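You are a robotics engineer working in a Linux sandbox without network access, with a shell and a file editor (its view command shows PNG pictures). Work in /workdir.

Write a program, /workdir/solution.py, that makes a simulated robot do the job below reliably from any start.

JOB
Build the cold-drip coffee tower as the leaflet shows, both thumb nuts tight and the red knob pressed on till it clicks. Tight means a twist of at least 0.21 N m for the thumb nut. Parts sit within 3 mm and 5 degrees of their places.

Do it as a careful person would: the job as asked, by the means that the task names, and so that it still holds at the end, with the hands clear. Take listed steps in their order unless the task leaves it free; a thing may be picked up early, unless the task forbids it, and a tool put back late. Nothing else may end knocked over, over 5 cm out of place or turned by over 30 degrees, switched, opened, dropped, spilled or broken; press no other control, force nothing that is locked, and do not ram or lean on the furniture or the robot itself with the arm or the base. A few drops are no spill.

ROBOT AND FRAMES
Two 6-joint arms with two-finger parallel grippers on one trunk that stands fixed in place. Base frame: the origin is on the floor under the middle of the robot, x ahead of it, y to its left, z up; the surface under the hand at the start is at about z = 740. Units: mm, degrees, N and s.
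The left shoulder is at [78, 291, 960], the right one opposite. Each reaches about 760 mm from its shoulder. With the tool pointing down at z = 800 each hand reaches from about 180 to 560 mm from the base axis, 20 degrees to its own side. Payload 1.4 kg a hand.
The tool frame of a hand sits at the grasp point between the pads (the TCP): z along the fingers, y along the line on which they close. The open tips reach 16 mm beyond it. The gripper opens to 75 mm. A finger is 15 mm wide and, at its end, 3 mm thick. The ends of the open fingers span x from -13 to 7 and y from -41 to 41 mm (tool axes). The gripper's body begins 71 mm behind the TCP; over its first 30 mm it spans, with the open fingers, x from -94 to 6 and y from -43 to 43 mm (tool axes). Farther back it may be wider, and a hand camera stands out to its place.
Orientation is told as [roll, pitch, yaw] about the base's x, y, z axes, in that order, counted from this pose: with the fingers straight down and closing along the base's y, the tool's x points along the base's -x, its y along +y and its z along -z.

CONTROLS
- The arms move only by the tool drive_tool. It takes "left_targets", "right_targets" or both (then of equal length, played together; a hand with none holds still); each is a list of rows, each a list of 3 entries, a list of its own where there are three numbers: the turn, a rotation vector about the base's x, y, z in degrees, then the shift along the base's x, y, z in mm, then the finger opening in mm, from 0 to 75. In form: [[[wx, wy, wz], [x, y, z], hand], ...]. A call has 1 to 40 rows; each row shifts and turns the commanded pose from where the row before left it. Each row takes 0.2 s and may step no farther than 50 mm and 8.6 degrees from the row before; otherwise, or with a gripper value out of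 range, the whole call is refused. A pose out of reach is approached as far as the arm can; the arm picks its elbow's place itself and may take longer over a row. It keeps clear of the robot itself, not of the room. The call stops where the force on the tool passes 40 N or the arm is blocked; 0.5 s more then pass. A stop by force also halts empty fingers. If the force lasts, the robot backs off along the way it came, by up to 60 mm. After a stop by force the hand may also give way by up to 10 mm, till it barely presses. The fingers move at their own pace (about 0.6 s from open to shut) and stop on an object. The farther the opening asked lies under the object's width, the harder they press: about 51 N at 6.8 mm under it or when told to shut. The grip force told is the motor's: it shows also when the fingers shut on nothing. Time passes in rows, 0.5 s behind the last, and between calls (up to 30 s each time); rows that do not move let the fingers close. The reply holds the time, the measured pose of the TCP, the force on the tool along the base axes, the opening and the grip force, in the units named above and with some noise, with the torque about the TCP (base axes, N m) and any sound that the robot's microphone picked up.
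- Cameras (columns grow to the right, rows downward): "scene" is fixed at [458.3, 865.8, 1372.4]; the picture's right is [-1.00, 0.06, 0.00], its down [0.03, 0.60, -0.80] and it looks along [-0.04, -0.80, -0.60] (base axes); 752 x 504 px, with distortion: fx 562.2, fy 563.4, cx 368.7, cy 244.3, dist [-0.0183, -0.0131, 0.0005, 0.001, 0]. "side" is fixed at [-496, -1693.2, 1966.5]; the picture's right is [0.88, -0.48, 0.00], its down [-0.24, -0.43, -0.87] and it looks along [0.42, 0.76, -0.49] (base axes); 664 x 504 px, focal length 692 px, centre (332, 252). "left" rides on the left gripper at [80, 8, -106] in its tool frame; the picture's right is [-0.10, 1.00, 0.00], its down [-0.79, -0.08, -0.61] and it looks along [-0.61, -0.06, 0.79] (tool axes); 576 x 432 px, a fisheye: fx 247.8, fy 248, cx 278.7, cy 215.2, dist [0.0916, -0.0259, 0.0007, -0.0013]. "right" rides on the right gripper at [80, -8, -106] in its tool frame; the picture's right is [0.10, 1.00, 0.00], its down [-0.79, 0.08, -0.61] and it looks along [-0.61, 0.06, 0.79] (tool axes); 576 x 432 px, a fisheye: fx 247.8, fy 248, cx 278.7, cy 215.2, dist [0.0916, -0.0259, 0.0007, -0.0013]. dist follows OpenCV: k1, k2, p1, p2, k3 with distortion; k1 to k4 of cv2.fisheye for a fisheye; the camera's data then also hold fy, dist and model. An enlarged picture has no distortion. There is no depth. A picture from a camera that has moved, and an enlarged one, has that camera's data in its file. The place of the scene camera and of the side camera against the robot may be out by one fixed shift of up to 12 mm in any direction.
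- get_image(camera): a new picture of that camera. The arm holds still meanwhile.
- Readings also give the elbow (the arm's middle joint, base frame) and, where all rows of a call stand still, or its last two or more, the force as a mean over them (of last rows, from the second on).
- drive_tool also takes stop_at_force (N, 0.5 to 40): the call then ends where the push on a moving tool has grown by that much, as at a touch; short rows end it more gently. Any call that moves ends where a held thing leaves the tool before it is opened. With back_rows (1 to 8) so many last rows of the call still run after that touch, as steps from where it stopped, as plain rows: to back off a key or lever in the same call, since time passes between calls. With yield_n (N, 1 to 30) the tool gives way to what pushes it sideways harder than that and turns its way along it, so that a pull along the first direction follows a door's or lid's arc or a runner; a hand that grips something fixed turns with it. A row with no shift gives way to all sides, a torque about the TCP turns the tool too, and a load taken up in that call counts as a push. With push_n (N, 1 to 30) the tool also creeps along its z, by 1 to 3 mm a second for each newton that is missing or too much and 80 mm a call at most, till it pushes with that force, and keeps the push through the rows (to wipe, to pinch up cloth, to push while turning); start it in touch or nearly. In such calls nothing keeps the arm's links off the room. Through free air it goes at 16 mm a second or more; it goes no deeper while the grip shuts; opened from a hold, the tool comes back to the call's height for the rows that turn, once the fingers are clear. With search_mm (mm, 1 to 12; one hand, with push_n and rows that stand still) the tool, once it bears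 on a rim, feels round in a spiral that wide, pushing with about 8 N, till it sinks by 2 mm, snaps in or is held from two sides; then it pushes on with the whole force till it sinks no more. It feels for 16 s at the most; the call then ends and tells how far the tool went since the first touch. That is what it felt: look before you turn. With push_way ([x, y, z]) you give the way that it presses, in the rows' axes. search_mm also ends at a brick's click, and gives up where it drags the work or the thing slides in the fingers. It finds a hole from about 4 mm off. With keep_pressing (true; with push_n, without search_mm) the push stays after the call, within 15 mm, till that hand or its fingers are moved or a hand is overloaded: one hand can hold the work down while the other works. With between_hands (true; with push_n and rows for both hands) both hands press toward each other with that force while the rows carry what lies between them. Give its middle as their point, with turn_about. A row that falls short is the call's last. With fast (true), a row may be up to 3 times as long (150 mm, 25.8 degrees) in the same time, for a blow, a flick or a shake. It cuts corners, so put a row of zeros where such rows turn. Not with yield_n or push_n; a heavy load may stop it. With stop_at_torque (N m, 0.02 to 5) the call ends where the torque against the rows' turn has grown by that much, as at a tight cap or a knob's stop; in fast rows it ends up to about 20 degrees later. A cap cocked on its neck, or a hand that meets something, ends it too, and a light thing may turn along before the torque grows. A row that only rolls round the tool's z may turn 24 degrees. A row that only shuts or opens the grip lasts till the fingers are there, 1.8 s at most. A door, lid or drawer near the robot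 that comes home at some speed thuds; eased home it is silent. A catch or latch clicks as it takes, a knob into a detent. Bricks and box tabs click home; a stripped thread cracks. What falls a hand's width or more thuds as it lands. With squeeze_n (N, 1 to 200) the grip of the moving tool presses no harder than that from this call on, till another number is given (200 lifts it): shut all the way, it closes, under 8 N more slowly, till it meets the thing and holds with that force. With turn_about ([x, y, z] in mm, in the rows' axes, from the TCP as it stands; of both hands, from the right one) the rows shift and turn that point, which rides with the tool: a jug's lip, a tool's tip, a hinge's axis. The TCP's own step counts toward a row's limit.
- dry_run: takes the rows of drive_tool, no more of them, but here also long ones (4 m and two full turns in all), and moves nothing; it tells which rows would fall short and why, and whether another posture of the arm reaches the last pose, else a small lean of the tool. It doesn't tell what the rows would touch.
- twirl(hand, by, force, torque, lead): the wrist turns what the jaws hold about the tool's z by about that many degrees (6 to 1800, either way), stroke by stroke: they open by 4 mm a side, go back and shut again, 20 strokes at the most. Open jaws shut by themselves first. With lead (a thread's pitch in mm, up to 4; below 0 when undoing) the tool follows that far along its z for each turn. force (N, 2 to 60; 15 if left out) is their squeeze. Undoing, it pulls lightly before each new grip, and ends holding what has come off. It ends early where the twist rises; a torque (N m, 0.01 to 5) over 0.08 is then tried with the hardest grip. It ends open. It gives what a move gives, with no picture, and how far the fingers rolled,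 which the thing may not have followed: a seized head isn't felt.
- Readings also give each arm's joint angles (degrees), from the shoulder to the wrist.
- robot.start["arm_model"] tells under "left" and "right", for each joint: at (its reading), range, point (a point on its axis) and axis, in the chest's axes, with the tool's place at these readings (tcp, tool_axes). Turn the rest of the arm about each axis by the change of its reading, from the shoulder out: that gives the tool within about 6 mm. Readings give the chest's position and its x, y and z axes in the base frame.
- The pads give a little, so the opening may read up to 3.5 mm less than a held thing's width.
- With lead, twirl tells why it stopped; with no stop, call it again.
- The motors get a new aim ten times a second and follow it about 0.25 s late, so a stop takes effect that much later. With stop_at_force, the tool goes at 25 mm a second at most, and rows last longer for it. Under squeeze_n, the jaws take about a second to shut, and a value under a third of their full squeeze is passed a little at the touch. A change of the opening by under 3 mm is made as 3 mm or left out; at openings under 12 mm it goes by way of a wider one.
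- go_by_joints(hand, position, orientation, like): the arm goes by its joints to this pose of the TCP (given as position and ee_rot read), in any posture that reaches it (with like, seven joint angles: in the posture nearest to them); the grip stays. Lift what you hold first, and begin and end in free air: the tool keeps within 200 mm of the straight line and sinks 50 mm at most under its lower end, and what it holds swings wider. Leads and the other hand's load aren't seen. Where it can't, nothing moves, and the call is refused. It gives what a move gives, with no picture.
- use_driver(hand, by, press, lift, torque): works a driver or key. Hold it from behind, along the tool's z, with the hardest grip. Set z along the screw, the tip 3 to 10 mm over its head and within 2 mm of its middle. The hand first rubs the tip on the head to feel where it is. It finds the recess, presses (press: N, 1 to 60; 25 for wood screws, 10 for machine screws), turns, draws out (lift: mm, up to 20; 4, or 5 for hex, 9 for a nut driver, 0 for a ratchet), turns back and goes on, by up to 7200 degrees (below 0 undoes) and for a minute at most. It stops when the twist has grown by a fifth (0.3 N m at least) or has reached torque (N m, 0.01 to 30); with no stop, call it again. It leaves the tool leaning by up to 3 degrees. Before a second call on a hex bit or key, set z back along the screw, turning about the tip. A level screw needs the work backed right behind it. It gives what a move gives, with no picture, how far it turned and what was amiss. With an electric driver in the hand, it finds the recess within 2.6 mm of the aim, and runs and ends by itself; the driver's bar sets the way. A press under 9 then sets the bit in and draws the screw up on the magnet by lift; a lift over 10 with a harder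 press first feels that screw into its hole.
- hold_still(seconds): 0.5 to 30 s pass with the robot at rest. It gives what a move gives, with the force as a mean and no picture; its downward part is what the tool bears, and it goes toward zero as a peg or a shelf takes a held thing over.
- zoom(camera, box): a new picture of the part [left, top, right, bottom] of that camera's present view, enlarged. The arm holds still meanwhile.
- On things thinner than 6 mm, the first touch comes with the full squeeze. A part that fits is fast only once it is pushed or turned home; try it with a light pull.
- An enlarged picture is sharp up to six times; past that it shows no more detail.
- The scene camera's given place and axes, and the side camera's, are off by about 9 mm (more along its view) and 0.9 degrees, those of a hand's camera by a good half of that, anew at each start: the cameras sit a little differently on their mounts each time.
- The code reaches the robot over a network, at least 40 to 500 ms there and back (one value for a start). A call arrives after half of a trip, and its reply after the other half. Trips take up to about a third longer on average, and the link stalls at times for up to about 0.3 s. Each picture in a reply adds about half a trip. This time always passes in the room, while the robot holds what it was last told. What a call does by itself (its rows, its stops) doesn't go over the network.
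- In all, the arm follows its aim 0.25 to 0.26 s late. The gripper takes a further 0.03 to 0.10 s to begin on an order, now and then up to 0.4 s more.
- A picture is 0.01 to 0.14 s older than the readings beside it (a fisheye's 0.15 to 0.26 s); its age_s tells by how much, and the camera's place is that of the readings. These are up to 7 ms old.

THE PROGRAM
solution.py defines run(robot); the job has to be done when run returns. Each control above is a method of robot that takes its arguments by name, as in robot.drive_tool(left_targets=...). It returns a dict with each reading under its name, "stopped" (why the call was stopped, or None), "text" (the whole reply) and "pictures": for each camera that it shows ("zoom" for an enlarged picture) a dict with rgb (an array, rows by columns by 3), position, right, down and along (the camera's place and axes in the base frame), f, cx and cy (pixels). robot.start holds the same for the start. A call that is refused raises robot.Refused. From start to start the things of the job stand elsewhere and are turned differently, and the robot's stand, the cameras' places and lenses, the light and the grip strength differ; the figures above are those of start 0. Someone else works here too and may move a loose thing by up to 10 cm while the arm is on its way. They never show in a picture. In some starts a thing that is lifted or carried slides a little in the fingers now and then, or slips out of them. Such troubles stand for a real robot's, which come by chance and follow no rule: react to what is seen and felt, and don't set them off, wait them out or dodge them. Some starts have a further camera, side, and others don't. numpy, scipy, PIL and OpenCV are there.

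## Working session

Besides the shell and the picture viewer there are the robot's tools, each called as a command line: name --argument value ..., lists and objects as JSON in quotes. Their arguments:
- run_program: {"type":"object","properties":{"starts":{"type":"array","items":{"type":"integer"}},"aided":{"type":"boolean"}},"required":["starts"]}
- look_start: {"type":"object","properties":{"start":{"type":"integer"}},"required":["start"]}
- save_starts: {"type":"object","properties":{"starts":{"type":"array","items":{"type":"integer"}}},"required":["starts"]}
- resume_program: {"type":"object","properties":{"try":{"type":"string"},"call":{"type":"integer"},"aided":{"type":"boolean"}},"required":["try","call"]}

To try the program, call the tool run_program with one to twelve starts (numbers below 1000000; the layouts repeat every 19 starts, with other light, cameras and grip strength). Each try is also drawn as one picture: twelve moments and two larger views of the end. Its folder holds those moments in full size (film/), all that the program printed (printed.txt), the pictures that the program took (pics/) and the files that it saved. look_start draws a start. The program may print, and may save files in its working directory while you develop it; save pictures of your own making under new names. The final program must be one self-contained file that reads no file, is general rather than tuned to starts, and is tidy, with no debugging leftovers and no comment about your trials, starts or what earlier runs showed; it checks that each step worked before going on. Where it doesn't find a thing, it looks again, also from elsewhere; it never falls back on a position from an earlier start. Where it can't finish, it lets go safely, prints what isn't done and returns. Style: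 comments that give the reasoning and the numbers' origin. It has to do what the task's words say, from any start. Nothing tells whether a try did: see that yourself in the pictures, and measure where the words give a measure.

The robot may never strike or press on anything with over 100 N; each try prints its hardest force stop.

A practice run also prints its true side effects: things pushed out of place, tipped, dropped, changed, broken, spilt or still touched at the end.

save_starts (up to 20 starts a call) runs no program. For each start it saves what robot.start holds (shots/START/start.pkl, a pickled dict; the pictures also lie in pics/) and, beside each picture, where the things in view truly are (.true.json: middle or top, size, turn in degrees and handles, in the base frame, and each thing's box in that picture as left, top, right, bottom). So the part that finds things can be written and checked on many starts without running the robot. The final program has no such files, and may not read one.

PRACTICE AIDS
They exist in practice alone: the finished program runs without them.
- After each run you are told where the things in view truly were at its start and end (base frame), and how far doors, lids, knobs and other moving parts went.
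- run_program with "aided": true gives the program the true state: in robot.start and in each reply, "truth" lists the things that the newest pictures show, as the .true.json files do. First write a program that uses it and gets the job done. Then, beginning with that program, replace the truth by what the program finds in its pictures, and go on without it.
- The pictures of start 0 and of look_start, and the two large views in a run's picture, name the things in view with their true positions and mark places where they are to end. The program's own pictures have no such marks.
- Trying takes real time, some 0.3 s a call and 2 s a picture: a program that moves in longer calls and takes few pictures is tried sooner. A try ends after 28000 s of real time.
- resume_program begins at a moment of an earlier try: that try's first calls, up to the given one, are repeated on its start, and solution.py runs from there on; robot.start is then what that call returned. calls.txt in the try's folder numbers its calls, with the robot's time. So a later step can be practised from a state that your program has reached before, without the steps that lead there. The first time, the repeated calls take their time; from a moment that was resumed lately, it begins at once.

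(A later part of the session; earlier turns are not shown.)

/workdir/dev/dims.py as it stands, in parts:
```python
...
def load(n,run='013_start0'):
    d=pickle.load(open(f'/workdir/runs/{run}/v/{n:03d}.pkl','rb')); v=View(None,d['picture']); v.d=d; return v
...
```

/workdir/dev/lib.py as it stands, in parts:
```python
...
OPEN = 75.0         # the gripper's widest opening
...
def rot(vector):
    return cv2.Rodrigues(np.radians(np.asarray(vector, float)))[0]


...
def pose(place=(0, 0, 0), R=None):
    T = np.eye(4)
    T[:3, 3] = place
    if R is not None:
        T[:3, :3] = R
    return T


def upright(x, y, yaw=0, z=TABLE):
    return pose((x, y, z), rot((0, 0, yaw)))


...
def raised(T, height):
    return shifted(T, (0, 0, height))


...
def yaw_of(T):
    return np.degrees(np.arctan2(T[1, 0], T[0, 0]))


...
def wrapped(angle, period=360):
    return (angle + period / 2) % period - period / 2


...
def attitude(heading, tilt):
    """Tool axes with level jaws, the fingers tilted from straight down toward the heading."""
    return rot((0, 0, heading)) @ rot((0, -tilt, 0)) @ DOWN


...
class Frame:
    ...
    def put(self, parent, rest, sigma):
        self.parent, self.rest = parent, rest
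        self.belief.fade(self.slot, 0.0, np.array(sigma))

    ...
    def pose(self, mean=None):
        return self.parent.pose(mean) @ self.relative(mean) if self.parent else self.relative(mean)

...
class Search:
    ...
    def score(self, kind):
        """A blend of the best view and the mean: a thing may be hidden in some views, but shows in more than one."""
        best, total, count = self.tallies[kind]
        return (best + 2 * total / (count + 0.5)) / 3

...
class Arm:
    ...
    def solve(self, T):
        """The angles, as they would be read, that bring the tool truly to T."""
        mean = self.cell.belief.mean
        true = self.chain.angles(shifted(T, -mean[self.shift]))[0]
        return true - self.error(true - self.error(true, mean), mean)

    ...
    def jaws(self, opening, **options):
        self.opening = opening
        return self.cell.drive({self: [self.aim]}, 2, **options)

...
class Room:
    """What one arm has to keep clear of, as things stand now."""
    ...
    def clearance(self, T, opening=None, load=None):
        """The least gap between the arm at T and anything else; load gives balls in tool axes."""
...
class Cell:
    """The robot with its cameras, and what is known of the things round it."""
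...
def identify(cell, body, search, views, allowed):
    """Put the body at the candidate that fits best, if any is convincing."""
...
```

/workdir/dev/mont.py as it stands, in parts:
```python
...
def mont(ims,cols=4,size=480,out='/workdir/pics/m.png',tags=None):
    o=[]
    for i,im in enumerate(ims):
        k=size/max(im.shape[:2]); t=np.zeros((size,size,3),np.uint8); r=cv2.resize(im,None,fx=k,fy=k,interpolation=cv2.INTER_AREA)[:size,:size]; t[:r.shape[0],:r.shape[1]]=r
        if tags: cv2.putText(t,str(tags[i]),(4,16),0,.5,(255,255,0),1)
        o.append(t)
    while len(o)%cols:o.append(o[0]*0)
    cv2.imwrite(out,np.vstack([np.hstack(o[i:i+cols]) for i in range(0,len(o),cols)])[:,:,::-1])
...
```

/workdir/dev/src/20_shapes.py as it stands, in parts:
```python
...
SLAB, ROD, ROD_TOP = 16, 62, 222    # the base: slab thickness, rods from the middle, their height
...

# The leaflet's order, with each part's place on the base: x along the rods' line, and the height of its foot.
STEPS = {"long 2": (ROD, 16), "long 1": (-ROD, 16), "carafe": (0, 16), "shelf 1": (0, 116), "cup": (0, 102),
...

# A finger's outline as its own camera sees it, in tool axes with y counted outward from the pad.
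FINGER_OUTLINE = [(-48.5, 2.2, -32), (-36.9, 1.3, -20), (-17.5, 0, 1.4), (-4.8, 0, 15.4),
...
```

```bash
cd /workdir; cat dev/src/60_room.py dev/src/65_survey.py
```

```text
# ---------------------------------------------------------------------------
# Keeping clear. The controller guards only the robot itself, so every move is
# checked against the things on the table.
# ---------------------------------------------------------------------------

class Room:
    """What one arm has to keep clear of, as things stand now."""

    MARGIN = 18     # a moving tool trails its aim and cuts corners by about a centimetre

    def __init__(self, arm, ignore=(), alone=False):
        self.arm, cell = arm, arm.cell
        self.hulls = cell.fixtures
        things = [body for body in cell.things() if body not in ignore and body.parent is not arm]
        balls = [body.balls() for body in things] + [np.array([(0, 0, 0, 0)])]
        if not alone:
            balls.append(cell.other(arm).balls())
        self.balls = np.vstack(balls)

    def clearance(self, T, opening=None, load=None):
        """The least gap between the arm at T and anything else; load gives balls in tool axes."""
        opening = self.arm.opening if opening is None else opening
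        links = self.arm.chain.balls(self.arm.chain.angles(T)[0])
        near = np.vstack([self.balls, links[:4]])
        near = np.c_[carry(inverse(T), near[:, :3]), near[:, 3]]
        near = near[np.linalg.norm(near[:, :3] - (0, 0, -50), axis=1) < 220 + near[:, 3]]
        gaps = [(hull.distance(near[:, :3] - (0, y, 0)) - near[:, 3]).min(initial=60)
                for hull, y in hand_solids(opening)]
        gaps.append(ball_gap(links[2:], self.balls))
        own = hand_balls(opening)
        if load is not None:
            gaps.append(ball_gap(load, near))
            own = np.vstack([own, load])
        own = np.vstack([np.c_[carry(T, own[:, :3]), own[:, 3]], links[5:]])
        gaps += [(hull.distance(own[:, :3]) - own[:, 3]).min() for hull in self.hulls]
        return min(*gaps, (own[:, 2] - own[:, 3]).min() - TABLE)

    def rate(self, poses, opening=None, load=None):
        """The least clearance over these poses, or minus infinity if the arm cannot reach one."""
        if any(self.arm.leeway(self.arm.solve(T)) < 4 for T in poses):
            return -np.inf
        return min(self.clearance(T, opening, load) for T in poses)

    def route(self, goal):
        """Joint angles from here to the goal's, found on a road map that is checked only where used."""
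        arm = self.arm
        load = arm.held.balls(arm.held.relative()) if arm.held else None
        ends = np.array([arm.angles, goal])
        weight = np.array([6, 5, 5, 4, 3, 2])       # about the mm that a degree of each joint moves the hand

        def spare(angles):
            """Clearance beyond what is asked, which is less than the margin only near a tight end."""
            asked = np.min(tight + 0.2 * np.linalg.norm((ends - angles) * weight, axis=1), initial=self.MARGIN)
            return self.clearance(arm.tool(angles), load=load) - asked

        def free(a, b):
            count = int(np.linalg.norm((b - a) * weight) / 15) + 2
            return all(spare(angles) > 0 for angles in chance.permutation(np.linspace(a, b, count)))

        tight = np.array([self.clearance(arm.tool(angles), load=load) - 1.5 for angles in ends])
        chance = np.random.default_rng(0)
        nodes, checked = list(ends), {}
        lifts = [arm.solve(raised(arm.tool(angles), height)) for angles in ends for height in (40, 90, 160)]
        for count in (0, 0, 60, 200):
            guesses = [ends[0] + chance.random() * (ends[1] - ends[0]) + chance.normal((0, -12, 0, 0, 0, 0), 20)
                       for _ in range(count)] or lifts * bool(checked)
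            nodes += [angles for angles in guesses if arm.leeway(angles) > 4 and spare(angles) > 0]
            cost = cdist(np.array(nodes) * weight, np.array(nodes) * weight) + 40
            for _ in range(80):
                for (i, j), passable in checked.items():
                    cost[i, j] = cost[j, i] = cost[i, j] if passable else np.inf
                length, before = dijkstra(cost, indices=1, return_predecessors=True)
                if np.isinf(length[0]):
                    break
                way = [0]
                while way[-1] != 1:
                    way.append(before[way[-1]])
                for i, j in itertools.pairwise(way):
                    if (i, j) not in checked:
                        checked[i, j] = free(nodes[i], nodes[j])
                    if not checked[i, j]:
                        break
                else:
                    return [nodes[i] for i in way]
        return None


def ball_gap(these, those):
    return (cdist(these[:, :3], those[:, :3]) - these[:, 3:] - those[:, 3]).min(initial=60)


# ---------------------------------------------------------------------------
# The robot as a whole
# ---------------------------------------------------------------------------

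class Cell:
    """The robot with its cameras, and what is known of the things round it."""

    def __init__(self, robot):
        self.robot, self.belief = robot, Belief()
        self.arms = [Arm(self, "left"), Arm(self, "right")]
        self.bodies = {name: Body(self.belief, name) for name in ("leaflet", "rack", "base", *STEPS)}
        # The robot's platform, mast and arm columns, with the 20 mm that its controller keeps from them.
        self.fixtures = [Hull(rectangle(-120, 180, -450, 450, 700, 870)), Hull(rectangle(-100, 0, -50, 50, 850, 1600))]
        self.fixtures += [Hull(np.vstack([ring(65, z) for z in (850, 1020)]) + (60, y, 0)) for y in (-300, 300)]

    def other(self, arm):
        return self.arms[arm is self.arms[0]]

    def things(self):
        """The bodies whose place is known."""
        return [body for body in self.bodies.values() if body.rest is not None]

    def on_top(self, points):
        """Which points (x, y) lie on this job's part of the work top."""
        near, foot, right, left = self.bounds
        x, y = points[..., 0], points[..., 1]
        return (x > near) & (y > right) & (y < left) & (x < np.where(y > left - 520, foot + 195, foot))

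    def call(self, control, **arguments):
        reply = getattr(self.robot, control)(**arguments)
        for arm in self.arms:
            arm.note(reply)
        return reply

    def drive(self, paths, rest=2, **options):
        """Take arms along lists of read poses. The wrist needs two still rows to come to rest."""
        count = max(map(len, paths.values())) + rest
        for first in range(0, count, 40):
            steps = range(first, min(first + 40, count))
            targets = {arm.side + "_targets": arm.rows([path[min(i, len(path) - 1)] for i in steps])
                       for arm, path in paths.items()}
            reply = self.call("drive_tool", **targets, **options)
            if reply["stopped"]:
                for arm in paths:
                    arm.trust()
                break
        return reply

    def travel(self, arm, T):
        """Take the arm to T round everything in the way. Returns False if there is no such way."""
        route = Room(arm).route(arm.solve(T))
        if route is None:
            return False
        arm.trust()
        path = [arm.aim]
        for a, b in itertools.pairwise(route):
            fine = [arm.chain.tool(angles) for angles in np.linspace(a, b, int(np.abs(b - a).max()) + 2)]
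            for here, following in itertools.pairwise(fine):
                distance, angle = gap(path[-1], following)
                if distance > 36 or angle > 7.5:
                    path.append(here)
            path.append(fine[-1])
        reply = self.drive({arm: path[1:]}, rest=3)
        if reply["stopped"]:
            raise Trouble(f"the {arm.side} arm was stopped on its way: {reply['stopped']}")
        return True

    def picture(self, arm, box=None):
        """A new view by the arm's camera: its whole picture, or a part of it enlarged."""
        if box is None:
            picture = self.robot.get_image(camera=arm.side)["pictures"][arm.side]
        else:
            picture = self.robot.zoom(camera=arm.side, box=box)["pictures"]["zoom"]
        arm.note_pose(camera_pose(picture) @ inverse(arm.camera.rest))
        return View(arm.camera, picture, {each: each.read for each in self.arms})

    def closeup(self, arm, points):
        box = arm.camera.box(points)
        return self.picture(arm, box) if box else None

    def recall(self, reads):
        """Think of the arms as standing where they did for an earlier view."""
        for arm, read in reads.items():
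            arm.note_pose(read)

    def hidden(self, points, eye, owner, but=None):
        """Which points something hides from the owner's camera. Solids are swollen, as their places are unsure."""
        solids = [(body.shape, body.pose(), 0.8) for body in self.things() if body is not but
                  and balls_hide(np.r_[body.middle(), body.shape.extent][None], points, eye).any()]
        solids.append((self.fixtures[0], np.eye(4), -10))
        hidden = np.zeros(len(points), bool)
        for arm in self.arms:
            T, foreign = arm.pose(), arm is not owner
            if balls_hide(np.r_[carry(T, (-20, 0, -80)), 150][None], points, eye).any():
                solids += [(hull, T @ pose((0, y, 0)), 1 + 2 * foreign) for hull, y in hand_solids(arm.width, foreign)]
            if foreign:
                hidden |= balls_hide(arm.chain.balls(arm.chain.angles(T)[0]), points, eye)
        for solid, T, swell in solids:
            back = inverse(T)
            hidden |= solid.hides(carry(back, points), carry(back, eye), swell)
        return hidden

    def compare(self, view, body):
        """Fit the body in the view. Returns None if too little of it can show there."""
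        def seen(mean):
            return inverse(view.camera.pose(mean)) @ body.pose(mean)

        T, owner = seen(self.belief.mean), view.camera.parent
        eye = inverse(T)[:3, 3]
        step = np.clip(5 * np.linalg.norm(eye) / view.lens.focal[0], 1, 4)      # points about 5 pixels apart
        points, ways = body.shape.edges(eye, step)
        keep = view.lens.shows(carry(T, points))
        if keep.any() and body is not owner.fingers:
            keep[keep] = ~self.hidden(carry(body.pose(), points[keep]), view.camera.pose()[:3, 3], owner, body)
        if keep.sum() < 15:
            return None
        slopes = self.belief.slopes(seen, np.union1d(view.camera.slots(), body.slots()))
        return Fit(*view.fit(T, slopes @ self.belief.cov @ slopes.T, points[keep], ways[keep]), slopes, keep.mean())

    def measure(self, view, body, least=0.6, most=5.0):
        """Let the belief take the body's fit in the view, if that is good and credible."""
        fit = self.compare(view, body) if view else None
        if fit is None or fit.quality < least or fit.surprise > most:
            return False
        self.belief.update(fit.slopes, fit.information, fit.pull)
        return True


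def balls_hide(balls, points, eye):
    way = eye - points
    toward = balls[:, None, :3] - points
    share = np.clip((toward * way).sum(axis=2) / (way * way).sum(axis=1), 0, 1)
    return (np.linalg.norm(toward - share[..., None] * way, axis=2) < balls[:, 3:]).any(axis=0)


# ---------------------------------------------------------------------------
# The first look round: calibrate the cameras and arms, and find everything
# ---------------------------------------------------------------------------

# Where the left hand stops (x, y, z, heading, tilt); the right one mirrors it. The fingertips
# stay 50 mm over the rods' tops, and the pictures cover the top from its front edge to the wall.
STOPS = [(280, 170, 1030, -15, 8), (390, 150, 1060, 0, 20), (370, 400, 1050, 0, 20), (270, 400, 1030, -20, 6)]
ON_TABLE = np.array([1, 1, 0.02, 0.01, 0.01, 1])    # a standing thing is free only to slide and turn


def calibrate_fingers(cell, arm):
    """Measure where the camera really sits against the fingers."""
    arm.fingers.shape = fingers_shape(arm.width)
    tips = [(x, side * (arm.width / 2 + 16), z) for x, z in ((6, 28), (0, -25)) for side in (1, -1)]
    view = cell.closeup(arm, carry(arm.pose(), tips))
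    return cell.measure(view, arm.fingers, least=0.7)


def tour(cell):
    """Take each hand round its stops. Returns per stop the whole picture and two enlarged ones."""
    stops = []
    for x, y, z, heading, tilt in STOPS:
        for arm in cell.arms:
            arm.trust()
        cell.drive({arm: between(arm.aim, pose((x, arm.sign * y, z), attitude(arm.sign * heading, tilt)), 30, 6)
                    for arm in cell.arms}, rest=3)
        for arm in cell.arms:
            middle = int(arm.camera.lens.centre[0])     # the picture's upper part is clear of the fingers
            stops.append([cell.picture(arm, box) for box in
                          (None, [middle - 175, 0, middle + 10, 185], [middle - 10, 0, middle + 175, 185])])
    return stops


def calibrate_arms(cell, stops):
    """Find the base, and learn the joints' errors from how it looks at the stops."""
    base, guesses = cell.bodies["base"], []
    for whole, *_ in stops:
        cell.recall(whole.reads)
        search = Search(["base"], 220, 680, -260, 260)
        search.add(whole)
        guesses += [(*candidate, search, whole) for candidate in search.candidates("base")[:1]]
    for _, x, y, search, first in sorted(guesses, key=lambda guess: -guess[0])[:5]:
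        cell.recall(first.reads)
        base.put(None, upright(x, y, search.heading(base.shape, x, y)), ON_TABLE * (25, 25, 1, 1, 1, 5))
        fit = cell.compare(first, base)
        if fit and fit.quality > 0.65 and fit.share > 0.5:
            break
    else:
        raise Trouble("the base is not in sight")
    # The better a stop shows the base, the sooner it comes, so that the poor ones meet a tight guess.
    for _, _, _, _, whole in [(0, 0, 0, 0, first)] + sorted(guesses, key=lambda guess: -guess[0]):
        cell.recall(whole.reads)
        cell.measure(whole, base)


def credit(cell, body, views):
    """How well the body fits the views where it is now thought to stand, from 0 to 1."""
    qualities = []
    for view in views:
        cell.recall(view.reads)
        if view.lens.shows(carry(inverse(view.camera.pose()), body.middle())):
            fit = cell.compare(view, body)
            if fit and fit.share > 0.4:
                qualities.append(fit.quality)
    best = sorted(qualities)[-3:]       # something that is not yet known may hide it in the other views
    return sum(best) / (len(best) + 0.15)


def identify(cell, body, search, views, allowed):
    """Put the body at the candidate that fits best, if any is convincing."""
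    for other in cell.things():
        if other is not body and other.parent is None and other.kind != "leaflet":
            allowed = allowed & (other.distance(search.grid) > min(body.shape.radius, 28) - 4)
    rated = []
    candidates = search.candidates(body.kind, allowed, 3)
    for score, x, y in candidates:
        if score > max(0.1, 0.6 * candidates[0][0]):
            T = upright(x, y, search.heading(body.shape, x, y) if body.shape.slab else 0)
            body.put(None, T, ON_TABLE * 3)
            rated.append((score, credit(cell, body, views), T))
    body.rest = None
    G['rated'] = [(round(a, 2), round(b, 2), T[:2, 3].round()) for a, b, T in rated]
    score, fit, T = max(rated, key=lambda each: each[0] + 2 * each[1], default=(0, 0, None))
    if score + 2 * fit < 1.4:
        return False
    body.put(None, T, ON_TABLE * 5)
    return True


def furnish(cell, search):
    """Place the leaflet, and with it the wall and the next work place. Returns where parts may lie.

    The leaflet stands 400 mm from the top's front edge and 200 mm from the wall. The top ends
    520 mm to its left, and another job's kit and leaflet begin 70 mm to its right.
    """
    _, foot, left = search.leaflet()
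    cell.bodies["leaflet"].put(None, upright(foot, left - 210), ON_TABLE * (5, 5, 1, 1, 1, 0.5))
    top_x, top_z = foot + LEAFLET_TOP[0], TABLE + LEAFLET_TOP[1]
    cell.fixtures += [Hull([(x, y, z) for y in (-900, left + 4) for x, z in
                            ((foot - 4, TABLE), (top_x - 4, top_z + 4), (foot + 200, top_z), (foot + 200, TABLE))]),
                      Hull(rectangle(foot + 195, foot + 300, -900, 900, TABLE, 1600)),
                      Hull(rectangle(foot - 400, foot, -900, left - 510, TABLE, TABLE + 90))]
    cell.bounds = (foot - 400, foot, left - 470, left + 520)
    return cell.on_top(search.grid)


def find_all(cell, stops):
    views = [view for _, *enlarged in stops for view in enlarged]
    search = Search([kind for kind in SIGNS if kind != "base"])
    for view in views:
        cell.recall(view.reads)
        search.add(view)
    allowed = furnish(cell, search)
    _, x, y, yaw = search.rack(allowed)
    cell.bodies["rack"].put(None, upright(x, y, yaw), ON_TABLE * (4, 4, 1, 1, 1, 2))
    for name, slot in RACK_SLOTS.items():
        cell.bodies[name].put(cell.bodies["rack"], pose((slot, 0, 10)), ON_TABLE * 0.7)
    # The boldest kinds come first, so that faint ones need not be told from them.
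    for name in ("knob", "nut 1", "nut 2", "collar", "lid", "disc", "shelf 1", "shelf 2", "mesh",
                 "reservoir", "cup", "carafe"):
        ok = identify(cell, cell.bodies[name], search, views, allowed)
        log(name, ok, G['rated'])
    for view in views:
        cell.recall(view.reads)
        for body in cell.things():
            if body.kind not in ("leaflet", "rack", "valve"):
                cell.measure(view, body, least=0.65, most=4)
```

```bash
cd /workdir; cat dev/hooks.py dev/mock.py dev/rp.py dev/build.py dev/sv.py
```

```text
"""dev-only instrumentation"""
import lib, pickle, os, time, json, builtins
from lib import *
np.set_printoptions(precision=2,suppress=True,linewidth=200)
G=dict(n=0,calls=0,t=0,truth=None,views=[],save=True,t0=time.time(),raw=False)
class Wrap:
    def __init__(s,robot): s._r=robot; s.start=robot.start; s.Refused=robot.Refused; G['truth']=robot.start.get('truth')
    def __getattr__(s,k):
        f=getattr(s._r,k)
        def g(**kw):
            r=f(**kw); G['calls']+=1; G['t']=r.get('t',G['t']); G['last']=r
            if r.get('truth'): G['truth']=r['truth']
            if r.get('stopped'): log('STOPPED',k,r['stopped'])
            for key in r:
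                if 'sound' in key or 'hear' in key:
                    if r[key]: log('SOUND',key,r[key])
            if 'short' in r.get('text','') and k=='drive_tool': log('SHORT',r['text'][-300:])
            return r
        return g
def log(*a):
    with open("log.txt","a") as f: builtins.print(f"[{G['calls']} t{G['t']:.0f} r{time.time()-G['t0']:.0f}]",*a,file=f)
lib.log=log; lib.G=G
_vi=View.__init__
def vi(s,camera,picture,reads):
    _vi(s,camera,picture,reads); flush(); s.picture=picture; G['n']+=1; s.n=G['n']; s.marks=[]; s.notes=[]; G['view']=s; s.call=G['calls']
View.__init__=vi
def flush():
    v=G.pop('view',None)
    if v is None or not G['save']: return
    os.makedirs('v',exist_ok=True)
    im=(255*(v.picture['rgb']/255.)**.7).astype(np.uint8)
    for px,col in v.marks:
        for u,c in zip(px,col):
            if np.abs(u).max()<3000: cv2.circle(im,(int(u[0]*8),int(u[1]*8)),6,c,-1,cv2.LINE_AA,3)
    if v.camera.parent: im=im[::-1,::-1].copy()
    for i,t in enumerate([f'{v.n} c{v.call} {v.camera.parent.side}']+v.notes): cv2.putText(im,t,(4,16+16*i),0,.5,(255,255,0),1,cv2.LINE_AA)
    cv2.imwrite(f'v/{v.n:03d}.jpg',im[:,:,::-1],[1,88])
    if G['raw']:
        cell=G.get('cell')
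        pickle.dump(dict(picture=v.picture,camera=v.camera.parent.side,pose=v.camera.pose(),mount=v.camera.relative(),rest=v.camera.rest,truth=G['truth'],
            bodies={n:b.pose() for n,b in cell.bodies.items() if b.rest is not None},arms={a.side:(a.pose(),a.read,a.width) for a in cell.arms},tag=G.get('tag')),open(f'v/{v.n:03d}.pkl','wb'))
_fit=View.fit
def fit(s,T,cov,points,ways,*a,**k):
    f=_fit(s,T,cov,points,ways,*a,**k)
    tw=np.linalg.solve(f[0]+np.linalg.inv(cov+1e-6*np.eye(6)),f[1])
    px,n,sl=s.draw(nudged(T,tw),points,ways); off,sure=s.nearest_edges(px,n,1.)
    s.marks.append((px,[(0,255,0) if w>.5 else (255,0,255) for w in sure])); G['tw']=tw; G['np']=len(points); G['rms']=np.sqrt((sure*off**2).sum()/(sure.sum()+1e-6)); G['fit']=f
    return f
View.fit=fit
_m=Cell.measure
def measure(s,view,body,*a,**k):
    G['cell']=s; G['fit']=None
    r=_m(s,view,body,*a,**k)
    f=G['fit']
    if f is not None:
        t=f"{getattr(body,'name','fingers')} {'ok' if r else 'BAD'} q{f[2]:.2f} s{f[3]:.1f} n{G['np']} d{G['tw'][:3].round(1)} {G['tw'][3:].round(1)}"
        view.notes.append(t)
        if G.get('verbose',1): log('  v',view.n,view.camera.parent.side[0].upper(),t)
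    return r
Cell.measure=measure
NAMES={'dripper base':'base','long spacer':'long','short spacer':'short','walnut shelf':'shelf','coffee carafe':'carafe','filter cup':'cup','mesh filter':'mesh','shower disc':'disc','seat collar':'collar','water reservoir':'reservoir','valve rod':'valve','reservoir lid':'lid','thumb nut':'nut','red knob':'knob'}
def truth_bodies(truth):
    out={}
    for t in truth:
        k=NAMES.get(t['name'])
        if k is None: continue
        n=k if k not in('long','short','shelf','nut') else f"{k} {1+sum(x.split()[0]==k for x in out)}"
        out[n]=t
    return out
def put_truth(cell,only=None,sig=1.0):
    for n,t in truth_bodies(G['truth']).items():
        if only and n not in only: continue
        b=cell.bodies[n]; c=t['centre']; z=TABLE+(10 if b.kind in('long','short','valve') else 0)
        b.put(None,upright(c[0],c[1],t['yaw'],z),[sig,sig,.2,.1,.1,sig])
def truth_errors(cell,truth):
    """per body: distance to nearest truth of its kind after a best rigid alignment"""
    P=[];Q=[];N=[]
    for b in cell.things():
        c=[t for t in truth if NAMES.get(t['name'])==b.kind]
        if c:
            p=b.middle(); t=min(c,key=lambda t:np.linalg.norm(p-t['centre'])); P.append(p[:2]);Q.append(t['centre'][:2]);N.append(b.name)
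    P,Q=np.array(P),np.array(Q,float); k=np.linalg.norm(P-Q,axis=1)<35
    a,b=P[k]-P[k].mean(0),Q[k]-Q[k].mean(0); th=np.degrees(np.arctan2((a[:,0]*b[:,1]-a[:,1]*b[:,0]).sum(),(a*b).sum()))
    E=np.linalg.norm((P-P[k].mean(0))@rot((0,0,th))[:2,:2].T+Q[k].mean(0)-Q,axis=1)
    return f'shift{(Q[k]-P[k]).mean(0).round(1)} turn{th:.1f} '+' '.join(f'{n}:{e:.1f}' for n,e in zip(N,E))
"""kinematic stand-in for the robot (no physics, blank pictures)"""
import pickle,json,sys,os,glob,runpy
sys.path.insert(0,'/workdir/dev')
from lib import *
from scipy.spatial.transform import Rotation as Rot
class Mock:
    class Refused(Exception): pass
    def __init__(s,n):
        s.start=pickle.load(open(f'/workdir/shots/{n}/start.pkl','rb'));s.t=0
        s.start['truth']=json.load(open(f'/workdir/shots/{n}/pics/000_scene.true.json'))['things']
        for c in('left','right','side'):
            for t in json.load(open(f'/workdir/shots/{n}/pics/000_{c}.true.json'))['things']:
                if t['centre'] not in [u['centre'] for u in s.start['truth']]: s.start['truth'].append(t)
        s.T={k:Chain(s.start['arm_model'][k],s.start['chest position']).start for k in('left','right')};s.w=dict(left=75,right=75)
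        s.M={k:inverse(s.T[k])@camera_pose(s.start['pictures'][k]) for k in s.T}
    def reply(s):
        r=dict(t=s.t,stopped=None,text='')
        for k,T in s.T.items():
            r.update({k+'_position':T[:3,3].round(1),k+'_ee_rot':Rot.from_matrix(T[:3,:3]@DOWN).as_euler('xyz',degrees=True).round(1),k+'_grip_width':s.w[k],k+'_contact_force':[0,0,0],k+'_torque':[0,0,0],k+'_grip_force':0})
        return r
    def drive_tool(s,**kw):
        for k in s.T:
            rows=kw.get(k+'_targets',[]);assert len(rows)<=40
            for w,d,g in rows:
                assert np.linalg.norm(w)<=8.6 and np.linalg.norm(d)<=50 and 0<=g<=75,(w,d,g)
                s.T[k]=pose(s.T[k][:3,3]+d,rot(w)@s.T[k][:3,:3]);s.w[k]=g
        s.t+=.2*len(kw.get('left_targets') or kw['right_targets'])+.6
        return s.reply()
    def get_image(s,camera):
        p=dict(s.start['pictures'][camera])
        if camera in s.T:
            C=s.T[camera]@s.M[camera];p.update(position=C[:3,3],right=C[:3,0],down=C[:3,1],along=C[:3,2])
        return dict(pictures={camera:p})
    def zoom(s,camera,box): return dict(pictures=dict(zoom=s.get_image(camera)['pictures'][camera]))
if __name__=='__main__':
    os.makedirs("/tmp/mock",exist_ok=True);os.chdir("/tmp/mock");open("log.txt","w");Cell.measure=lambda *a,**k:Fit(0,0,1,0)
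    runpy.run_path('/workdir/solution.py')['run'](Mock(int(sys.argv[1])))
"""replay recorded surveys"""
import sys; sys.path.insert(0,'/workdir/dev')
from hooks import *; import glob,hooks
G['save']=False
class R: pass
def setup(n,run=None):
    r=R(); r.start=pickle.load(open(f'/workdir/shots/{n}/start.pkl','rb')); cell=Cell(r); G['cell']=cell
    ds=[pickle.load(open(f,'rb')) for f in sorted(glob.glob(f'/workdir/runs/{run or "012"}_start{n}/v/*.pkl'))]
    A={a.side:a for a in cell.arms}
    def view(d):
        a=A[d['camera']]; reads={A[k]:x[1] for k,x in d['arms'].items()}; reads[a]=camera_pose(d['picture'])@inverse(a.camera.rest)
        v=View(a.camera,d['picture'],reads); v.d=d; return v
    truth={}
    for d in ds:
        for t in d['truth']: truth[tuple(t['centre'])]=t
    return cell,[view(d) for d in ds if d['camera'] in A],list(truth.values())
def prepare(n):
    cell,views,truth=setup(n)
    for v in views:
        if v.d['tag']=='fingers':
            a=v.camera.parent; cell.recall(v.reads); a.fingers.shape=fingers_shape(v.d['arms'][a.side][2]); cell.measure(v,a.fingers,least=.7)
    sv=[v for v in views if v.d['tag']!='fingers']
    stops=[]
    for v in sv:
        if v.lens.dist is not None: stops.append([v])
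        else: stops[-1].append(v)
    return cell,[s for s in stops if len(s)==3],truth
if __name__=='__main__':
    os.chdir('/tmp/mock'); out=f'log{os.getpid()}'; os.makedirs(out,exist_ok=True); os.chdir(out); G['verbose']=0
    for n in map(int,sys.argv[1:]):
        log('=====',n); cell,stops,truth=prepare(n); calibrate_arms(cell,stops); t=time.time(); find_all(cell,stops)
        log('%.1fs'%(time.time()-t),np.round(cell.bounds),truth_errors(cell,truth))
        pickle.dump({n:b.pose() for n,b in cell.bodies.items() if b.rest is not None},open(f'/workdir/dev/lay{n}.pkl','wb'))
    print(open('log.txt').read())
import glob,sys
src=''.join(open(f).read() for f in sorted(glob.glob('/workdir/dev/src/*.py'))).rstrip()+'\n'
open('/workdir/dev/lib.py','w').write(src)
if len(sys.argv)>1: open('/workdir/solution.py','w').write(src)
#!/usr/bin/env python3
"""sv.py RUN n1 n2 ... | a-b : montage of overlay views"""
import sys,glob; sys.path.insert(0,'/workdir/dev')
from mont import *
run=glob.glob(f'/workdir/runs/*{sys.argv[1]}')[-1]; ns=[]
for a in sys.argv[2:]:
    ns+=list(range(int(a.split('-')[0]),int(a.split('-')[1])+1)) if '-' in a else [int(a)]
ims=[cv2.imread(f'{run}/v/{n:03d}.jpg') for n in ns]; ims=[i[:,:,::-1] for i in ims if i is not None]
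cols=min(len(ims),3 if len(ims)<=6 else 4); mont(ims,cols=cols,size=576 if cols<=3 else 440)
```

```bash
cd /workdir; ls pics | head -50; ls runs/002_start0 runs/002_start0/pics | head -60; cat shots/0/pics/000_scene.true.json | head -c 1500
```

```text
m.png
m1.png
m2.png
runs/002_start0:
calls.txt
film
film.png
pics
printed.txt
solution.py

runs/002_start0/pics:
000_left.json
000_left.png
000_right.json
000_right.png
000_scene.json
000_scene.png
000_side.json
000_side.png
001_zoom.json
001_zoom.png
002_zoom.json
002_zoom.png
004_right.json
004_right.png
{"time_s": 0.0, "things": [{"name": "dripper base", "centre": [381.0, 41.0, 852.0], "size": [170.0, 100.0, 223.0], "yaw": -92.0, "tilt": 0, "foot_top_z": [740.0, 963.0], "box": [353, 123, 411, 278]}, {"name": "long spacer", "centre": [570.0, 311.0, 800.0], "size": [18.0, 18.0, 100.0], "yaw": -67.0, "tilt": 0, "foot_top_z": [750.0, 850.0], "box": [251, 308, 272, 367]}, {"name": "short spacer", "centre": [609.0, 219.0, 785.0], "size": [18.0, 18.0, 70.0], "yaw": -67.0, "tilt": 0, "foot_top_z": [750.0, 820.0], "box": [233, 282, 246, 323]}, {"name": "walnut shelf", "centre": [433.0, 332.0, 746.0], "size": [160.0, 56.0, 12.0], "yaw": -93.0, "tilt": 0, "foot_top_z": [740.0, 752.0], "box": [339, 327, 381, 421]}, {"name": "long spacer", "centre": [589.0, 265.0, 800.0], "size": [18.0, 18.0, 100.0], "yaw": -67.0, "tilt": 0, "foot_top_z": [750.0, 850.0], "box": [240, 287, 257, 344]}, {"name": "short spacer", "centre": [628.0, 173.0, 785.0], "size": [18.0, 18.0, 70.0], "yaw": -67.0, "tilt": 0, "foot_top_z": [750.0, 820.0], "box": [225, 264, 239, 304]}, {"name": "walnut shelf", "centre": [212.0, 304.0, 746.0], "size": [160.0, 56.0, 12.0], "yaw": 80.0, "tilt": 0, "foot_top_z": [740.0, 752.0], "box": [484, 307, 533, 395]}, {"name": "coffee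 carafe", "centre": [263.0, 16.0, 777.0], "size": [56.0, 56.0, 74.0], "yaw": 3.0, "tilt": 0, "foot_top_z": [740.0, 814.0], "box": [427, 197, 459, 247]}, {"name": "filter cup", "centre": [350.0, -361.0, 773.0], "size": [57.0, 57.0, 66.0], "yaw": -100.0, "til
```

```bash
cd /workdir; for d in runs/00[2-6]*; do echo $d; ls $d/pics/*.png | wc -l; done; python3 - <<'E'
import sys; sys.path.insert(0,'dev')
from mont import *
import glob
print(open('dev/mont.py').read())
E
```

```text
runs/002_start0
7
runs/003_start0
17
runs/004_start0
6
runs/005_start0
26
runs/006_start0
24
import cv2,pickle,sys,numpy as np
def mont(ims,cols=4,size=480,out='/workdir/pics/m.png',tags=None):
    o=[]
    for i,im in enumerate(ims):
        k=size/max(im.shape[:2]); t=np.zeros((size,size,3),np.uint8); r=cv2.resize(im,None,fx=k,fy=k,interpolation=cv2.INTER_AREA)[:size,:size]; t[:r.shape[0],:r.shape[1]]=r
        if tags: cv2.putText(t,str(tags[i]),(4,16),0,.5,(255,255,0),1)
        o.append(t)
    while len(o)%cols:o.append(o[0]*0)
    cv2.imwrite(out,np.vstack([np.hstack(o[i:i+cols]) for i in range(0,len(o),cols)])[:,:,::-1])
def bright(im,g=.7): return (255*(im/255.)**g).astype(np.uint8)
def scat(x,y,c=None,title='',yl=1.2,W=240,H=170):
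    im=np.full((H,W,3),255,np.uint8);x=np.array(x,float);lo,hi=x.min(),x.max()+1e-6
    cv2.line(im,(0,H//2),(W,H//2),(180,180,180))
    for i in range(len(x)):
        k=0 if c is None else c[i]; cv2.circle(im,(int(10+(x[i]-lo)/(hi-lo)*(W-20)),int(H/2-y[i]/yl*H/2)),3,(int(127-127*k),60,int(127+127*k)),-1)
    cv2.putText(im,f'{title} [{lo:.1f},{hi:.1f}]',(2,12),0,.4,(0,0,0));cv2.rectangle(im,(0,0),(W-1,H-1),(0,0,0));return im
```

View /workdir/runs/002_start0/pics/002_zoom.png

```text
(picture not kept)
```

```bash
cd /workdir; python3 - <<'E'
import re
p='dev/src/20_shapes.py'; s=open(p).read()
old=s[s.index("# The leaflet's order"):s.index("# A finger's outline")]
new='''# The leaflet's order, with each part's place on the base: x along the rods' line, the height of
# its foot, and its gates, which are the heights at which the foot meets a rod's top or a rim.
Step = collections.namedtuple("Step", "x foot gates")
STEPS = {"long 2": Step(ROD, 16, [ROD_TOP]), "long 1": Step(-ROD, 16, [ROD_TOP]), "carafe": Step(0, 16, [20]),
         "shelf 1": Step(0, 116, [ROD_TOP]), "cup": Step(0, 102, [128]), "mesh": Step(0, 131, [168]),
         "short 2": Step(ROD, 128, [ROD_TOP]), "short 1": Step(-ROD, 128, [ROD_TOP]), "disc": Step(0, 161, [168]),
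         "shelf 2": Step(0, 198, [ROD_TOP]), "collar": Step(0, 203, [210]),
         "nut 1": Step(ROD, 210, [ROD_TOP]), "nut 2": Step(-ROD, 210, [ROD_TOP]),
         "reservoir": Step(0, 196, [220]), "valve": Step(0, 200, [274, 223]), "lid": Step(0, 267, [298, 274]),
         "knob": Step(0, 290, [298])}

'''
s=s.replace(old,new); open(p,'w').write(s)
p='dev/src/65_survey.py'; s=open(p).read()
s=s.replace("    G['rated'] = [(round(a, 2), round(b, 2), T[:2, 3].round()) for a, b, T in rated]\n","")
s=s.replace("""        ok = identify(cell, cell.bodies[name], search, views, allowed)
        log(name, ok, G['rated'])
""","""        identify(cell, cell.bodies[name], search, views, allowed)
""")
open(p,'w').write(s.rstrip()+'\n\n\n')
E
cat > dev/src/70_plan.py <<'E'
# ---------------------------------------------------------------------------
# Choosing arm and grip
# ---------------------------------------------------------------------------

class Grip(collections.namedtuple("Grip", "tilt tip pad width offset turn", defaults=((0, 0), None))):
    """A way to hold a standing part between level jaws.

    The fingertips are tip mm over its foot and the pad point (tool axes) is on its axis, or
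    offset from it along and across the heading. A turn ties the heading to the part's own.
    """

    def tool(self, part, heading):
        R = attitude(heading, self.tilt)
        place = part[:3, 3] + rot((0, 0, heading)) @ (*self.offset, 0) - R @ self.pad
        place[2] = part[2, 3] + self.tip - R[2] @ (6, 0, 16)
        return pose(place, R)

    def headings(self, part):
        if self.turn is None:
            return np.arange(-135, 136, 15)
        return wrapped(yaw_of(part) + self.turn + np.array([0, 180]))


def grips(tilts, *rest):
    return [Grip(tilt, *rest) for tilt in tilts]


# Grips in order of preference. Tilting the hand lengthens its reach, and the camera under it sets
# the limit. A long spacer needs 65 degrees for the hand to pass beside the rod; a shelf goes down
# between the rods under an upright hand; a nut is turned about the upright hand's axis.
TIPS, PADS = (1.5, 0, 12), (-3, 0, 3)       # pad points for flat parts and for tall ones
GRIPS = {
    "long": grips((68, 74), 73, PADS, 18),
    "short": grips((45, 35, 55, 25, 68), 45, PADS, 18),
    "carafe": grips((55, 65, 45), 50, PADS, 56),
    "cup": grips((45, 55, 35), 44, PADS, 56),
    "reservoir": grips((45, 55, 35, 25), 52, PADS, 56),
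    "mesh": grips((24, 32), 19, TIPS, 13),
    "disc": grips((35, 42), 8.5, TIPS, 56),
    "collar": grips((30, 40, 15), 8.5, TIPS, 56),
    "lid": grips((32, 42), 8.5, TIPS, 56),
    "valve": grips((45, 55, 35), 77, (-1, 0, 7), 8),
    "knob": grips((25, 35, 42), 3, TIPS, 24),
    "nut": grips((0,), 4.5, (0, 0, 12), 28),
    "shelf": grips((0,), 2.5, TIPS, 56, (-46, 0), 0) + grips((0, 20), 2.5, TIPS, 56, (0, 0), 0),
}
# Further grips that only serve to bring a part within reach. A shelf that lies across the
# hand's way is held between its middle hole and one end.
FETCH = {
    "long": grips((50, 35, 20), 73, PADS, 18),
    "carafe": grips((30, 10), 50, PADS, 56),
    "cup": grips((20, 5), 44, PADS, 56),
    "reservoir": grips((10,), 52, PADS, 56),
    "mesh": grips((45, 10), 19, TIPS, 13),
    "disc": grips((20, 5), 8.5, TIPS, 56),
    "collar": grips((45, 0), 8.5, TIPS, 56),
    "lid": grips((18, 5), 8.5, TIPS, 56),
    "knob": grips((10,), 3, TIPS, 24),
    "nut": grips((25, 42), 4.5, TIPS, 28),
    "shelf": grips((30, 42), 2.5, TIPS, 56, (-20, 0), 0) + grips((42,), 2.5, TIPS, 56, (-60, 0), 0)
    + [Grip(tilt, 2.5, TIPS, 61, (0, side * 49.85), 90) for tilt in (25, 42) for side in (1, -1)],
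}

Plan = collections.namedtuple("Plan", "score arm grip take give")       # take and give are headings


def gaping(grip):
    """The opening with which to come down over a part: 9 mm a side, where the gripper has as much."""
    return min(OPEN, grip.width + 18)


def stance(room, grip, part, rise, opening):
    """The best heading from which to hold a part at this pose and on its way up by rise, with its score.

    Gaps count up to 14 mm. The lowest pose is rated 4 mm up, as the fingertips are meant to come that
    close to what the part stands on. Postures near a joint's limit or with a bent wrist count less.
    """
    arm, options = room.arm, []
    heights = np.linspace(4, rise, int(rise / 35) + 2)
    for heading in grip.headings(part):
        poses = [raised(grip.tool(part, heading), height) for height in heights]
        angles = np.array([arm.solve(T) for T in (poses[0], poses[-1])])
        leeway = min(map(arm.leeway, angles))
        if leeway > 5:
            ease = min(leeway, 25) / 8 - np.abs(angles[:, 4]).max() / 25 - np.abs(angles[:, 5]).max() / 90
            options.append((ease, heading, poses))
    best = (-np.inf, None)
    for ease, heading, poses in sorted(options, key=lambda option: -option[0]):
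        if ease + 14 < best[0]:
            break
        gaps = []
        for T in poses:
            gaps.append(min(room.clearance(T, opening), 14))
            if gaps[-1] < 2:
                break
        else:
            best = max(best, (ease + (np.mean(gaps) + min(gaps)) / 2, heading))
    return best


def lift_of(body, grip):
    """How far over its grip the hand waits, and lifts the part: the fingertips clear its top by 25 mm."""
    return max(body.shape.height - grip.tip, 10) + 25


class Planner:
    """Rates the ways to take one part from pose to pose, with the other arm thought out of the way."""

    def __init__(self, cell, body):
        self.body, self.rooms = body, [Room(arm, [body], alone=True) for arm in cell.arms]
        self.known = {}

    def stance(self, room, grip, part, rise):
        key = (room.arm.side, grip, part.tobytes(), rise)
        if key not in self.known:
            opening = grip.width + 10 if rise else gaping(grip)
            self.known[key] = stance(room, grip, part, rise or lift_of(self.body, grip), opening)
        return self.known[key]

    def best(self, start, goal, rise=None):
        """The best plan, or None. A rise is given for a place on the tower, and limits the grips."""
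        plans, choice = [], GRIPS[self.body.kind] + ([] if rise else FETCH.get(self.body.kind, []))
        for room, (rank, grip) in itertools.product(self.rooms, enumerate(choice)):
            taking, take = self.stance(room, grip, start, None)
            if take is not None:
                giving, give = self.stance(room, grip, goal, rise)
                if give is not None:
                    crossing = max(0, -room.arm.sign * start[1, 3], -room.arm.sign * goal[1, 3]) / 100
                    plans.append(Plan(taking + giving - 0.4 * rank - crossing, room.arm, grip, take, give))
        return max(plans, key=lambda plan: plan.score, default=None)


E
python3 dev/build.py; cat > dev/p1.py <<'E'
"""offline: place-stances on the tower for a canonical base pose"""
import sys; sys.path.insert(0,'/workdir/dev')
from lib import *; import pickle,time
class R: pass
def make(n):
    r=R(); r.start=pickle.load(open(f'/workdir/shots/{n}/start.pkl','rb')); return Cell(r)
if __name__=='__main__':
  for x0,y0 in [tuple(map(float,a.split(','))) for a in sys.argv[1:]]:
    cell=make(0); base=cell.bodies['base']; base.put(None,upright(x0,y0,90),np.zeros(6)); print('==',x0,y0); t=time.time()
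    for name,st in STEPS.items():
        b=cell.bodies[name]; P=Planner(cell,b); goal=base.pose()@pose((st.x,0,st.foot)); out=[]
        for room in P.rooms:
            out.append(room.arm.side[0]+' '+' '.join(f"{g.tilt}:{s:.1f}@{h:.0f}" for g in GRIPS[b.kind] for s,h in [P.stance(room,g,goal,st.gates[0]-st.foot+18)] if h is not None))
        print(f'{name:10}',' | '.join(out))
        b.put(base,pose((st.x,0,st.foot)),np.zeros(6))
    print(time.time()-t)
E
python3 dev/p1.py 300,0 300,35 330,20
```

```text
== 300.0 0.0
long 2     l 68:11.2@-90 74:10.6@-90 | r 68:13.8@60 74:12.7@60
long 1     l 68:13.8@-60 74:12.7@-60 | r 68:11.2@90 74:10.6@90
carafe     l  | r 
shelf 1    l  | r 
cup        l 45:8.7@0 55:8.5@0 35:10.7@-90 | r 45:8.7@0 55:8.5@0 35:10.7@90
mesh       l 24:12.1@-60 32:11.1@-75 | r 24:12.1@60 32:11.1@75
short 2    l 45:14.1@-45 35:14.1@-45 55:14.1@-45 25:14.0@-45 68:12.0@-60 | r 45:13.9@60 35:14.0@60 55:13.9@60 25:13.2@60 68:13.9@60
short 1    l 45:13.9@-60 35:14.0@-60 55:13.9@-60 25:13.2@-60 68:13.9@-60 | r 45:14.1@45 35:14.1@45 55:14.1@45 25:14.0@45 68:12.0@60
disc       l 35:10.1@-60 42:9.8@-75 | r 35:10.1@60 42:9.8@75
shelf 2    l 20:15.6@-90 | r 20:15.6@90
collar     l 30:10.5@-45 40:9.7@-90 15:10.2@-60 | r 30:10.5@45 40:9.7@90 15:10.2@60
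nut 1      l 0:9.7@45 | r 
nut 2      l  | r 0:9.7@-45
reservoir  l 45:16.8@-45 55:16.8@-45 35:16.9@-45 25:16.5@-45 | r 45:16.8@45 55:16.8@45 35:16.9@45 25:16.5@45
valve      l 45:16.5@-45 55:16.4@-60 35:15.8@-45 | r 45:16.5@45 55:16.4@60 35:15.8@45
lid        l 32:10.8@-45 42:10.9@-45 | r 32:10.8@45 42:10.9@45
knob       l 25:12.9@-60 35:14.1@-45 42:14.1@-45 | r 25:13.1@45 35:13.6@45 42:13.8@60
2.1389365196228027
== 300.0 35.0
long 2     l 68:10.7@-90 74:9.8@-90 | r 68:14.0@60 74:13.4@60
long 1     l 68:13.2@-60 74:12.0@-60 | r 68:11.7@60 74:11.2@90
carafe     l  | r 
shelf 1    l 0:9.0@-90 | r 
cup        l 45:8.8@0 55:8.6@0 35:10.6@-90 | r 45:8.6@0 55:8.4@0 35:10.8@90
mesh       l 24:12.0@-60 32:11.0@-75 | r 24:12.2@60 32:11.2@75
short 2    l 45:13.8@-45 35:13.9@-45 55:13.7@-45 25:13.8@-45 68:11.3@-75 | r 45:14.0@60 35:14.0@60 55:14.0@60 25:12.6@60 68:14.1@60
short 1    l 45:13.8@-60 35:13.8@-60 55:13.7@-60 25:13.5@-60 68:13.7@-60 | r 45:13.9@45 35:13.9@45 55:13.9@45 25:13.8@45 68:12.7@60
disc       l 35:10.2@-45 42:9.7@-75 | r 35:10.3@60 42:10.0@75
shelf 2    l 0:14.2@-90 20:15.6@-90 | r 20:15.4@90
collar     l 30:10.6@-45 40:9.7@-45 15:10.4@-60 | r 30:10.4@45 40:9.8@90 15:9.9@60
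nut 1      l 0:10.2@-75 | r 
nut 2      l  | r 
reservoir  l 45:17.0@-45 55:17.0@-45 35:17.0@-45 25:16.8@-45 | r 45:16.9@60 55:16.8@60 35:16.9@60 25:16.3@60
valve      l 45:16.6@-45 55:16.5@-45 35:16.0@-45 | r 45:16.4@60 55:16.6@60 35:15.5@60
lid        l 32:11.0@-45 42:11.0@-45 | r 32:10.7@60 42:11.0@60
knob       l 25:12.9@-60 35:14.2@-45 42:14.3@-45 | r 25:12.6@45 35:13.6@60 42:14.0@60
2.159510374069214
== 330.0 20.0
long 2     l 68:11.0@-75 74:10.5@-75 | r 68:13.7@60 74:13.3@60
long 1     l 68:13.6@-45 74:12.6@-45 | r 68:12.5@45 74:11.6@45
carafe     l  | r 
shelf 1    l  | r 
cup        l 45:8.9@0 55:9.2@0 35:10.5@-90 | r 45:8.8@0 55:9.1@0 35:10.7@90
mesh       l 24:11.9@-45 32:11.0@-75 | r 24:12.0@60 32:11.1@75
short 2    l 45:13.8@-45 35:13.8@-45 55:13.7@-45 25:13.8@-45 68:12.6@-45 | r 45:13.8@60 35:13.9@60 55:13.8@60 25:12.4@60 68:13.8@60
short 1    l 45:13.8@-45 35:13.8@-45 55:13.7@-45 25:13.1@-45 68:13.7@-45 | r 45:14.0@45 35:14.0@45 55:14.0@45 25:13.9@45 68:13.5@45
disc       l 35:10.2@-45 42:9.6@-75 | r 35:10.1@45 42:9.8@75
shelf 2    l 20:15.2@-90 | r 20:15.1@90
collar     l 30:10.7@-45 40:9.8@-45 15:10.0@-60 | r 30:10.5@45 40:9.7@45 15:9.7@60
nut 1      l 0:9.6@-135 | r 
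nut 2      l  | r 
reservoir  l 45:17.1@-45 55:17.1@-45 35:17.1@-45 25:16.7@-45 | r 45:16.9@45 55:16.9@45 35:16.9@45 25:16.2@45
valve      l 45:16.7@-45 55:16.6@-45 35:16.0@-45 | r 45:16.6@45 55:16.4@45 35:15.6@45
lid        l 32:11.0@-45 42:11.1@-45 | r 32:10.6@45 42:11.0@45
knob       l 25:12.6@-60 35:14.3@-45 42:14.3@-45 | r 25:12.7@45 35:13.6@45 42:13.8@60
2.184109926223755
```

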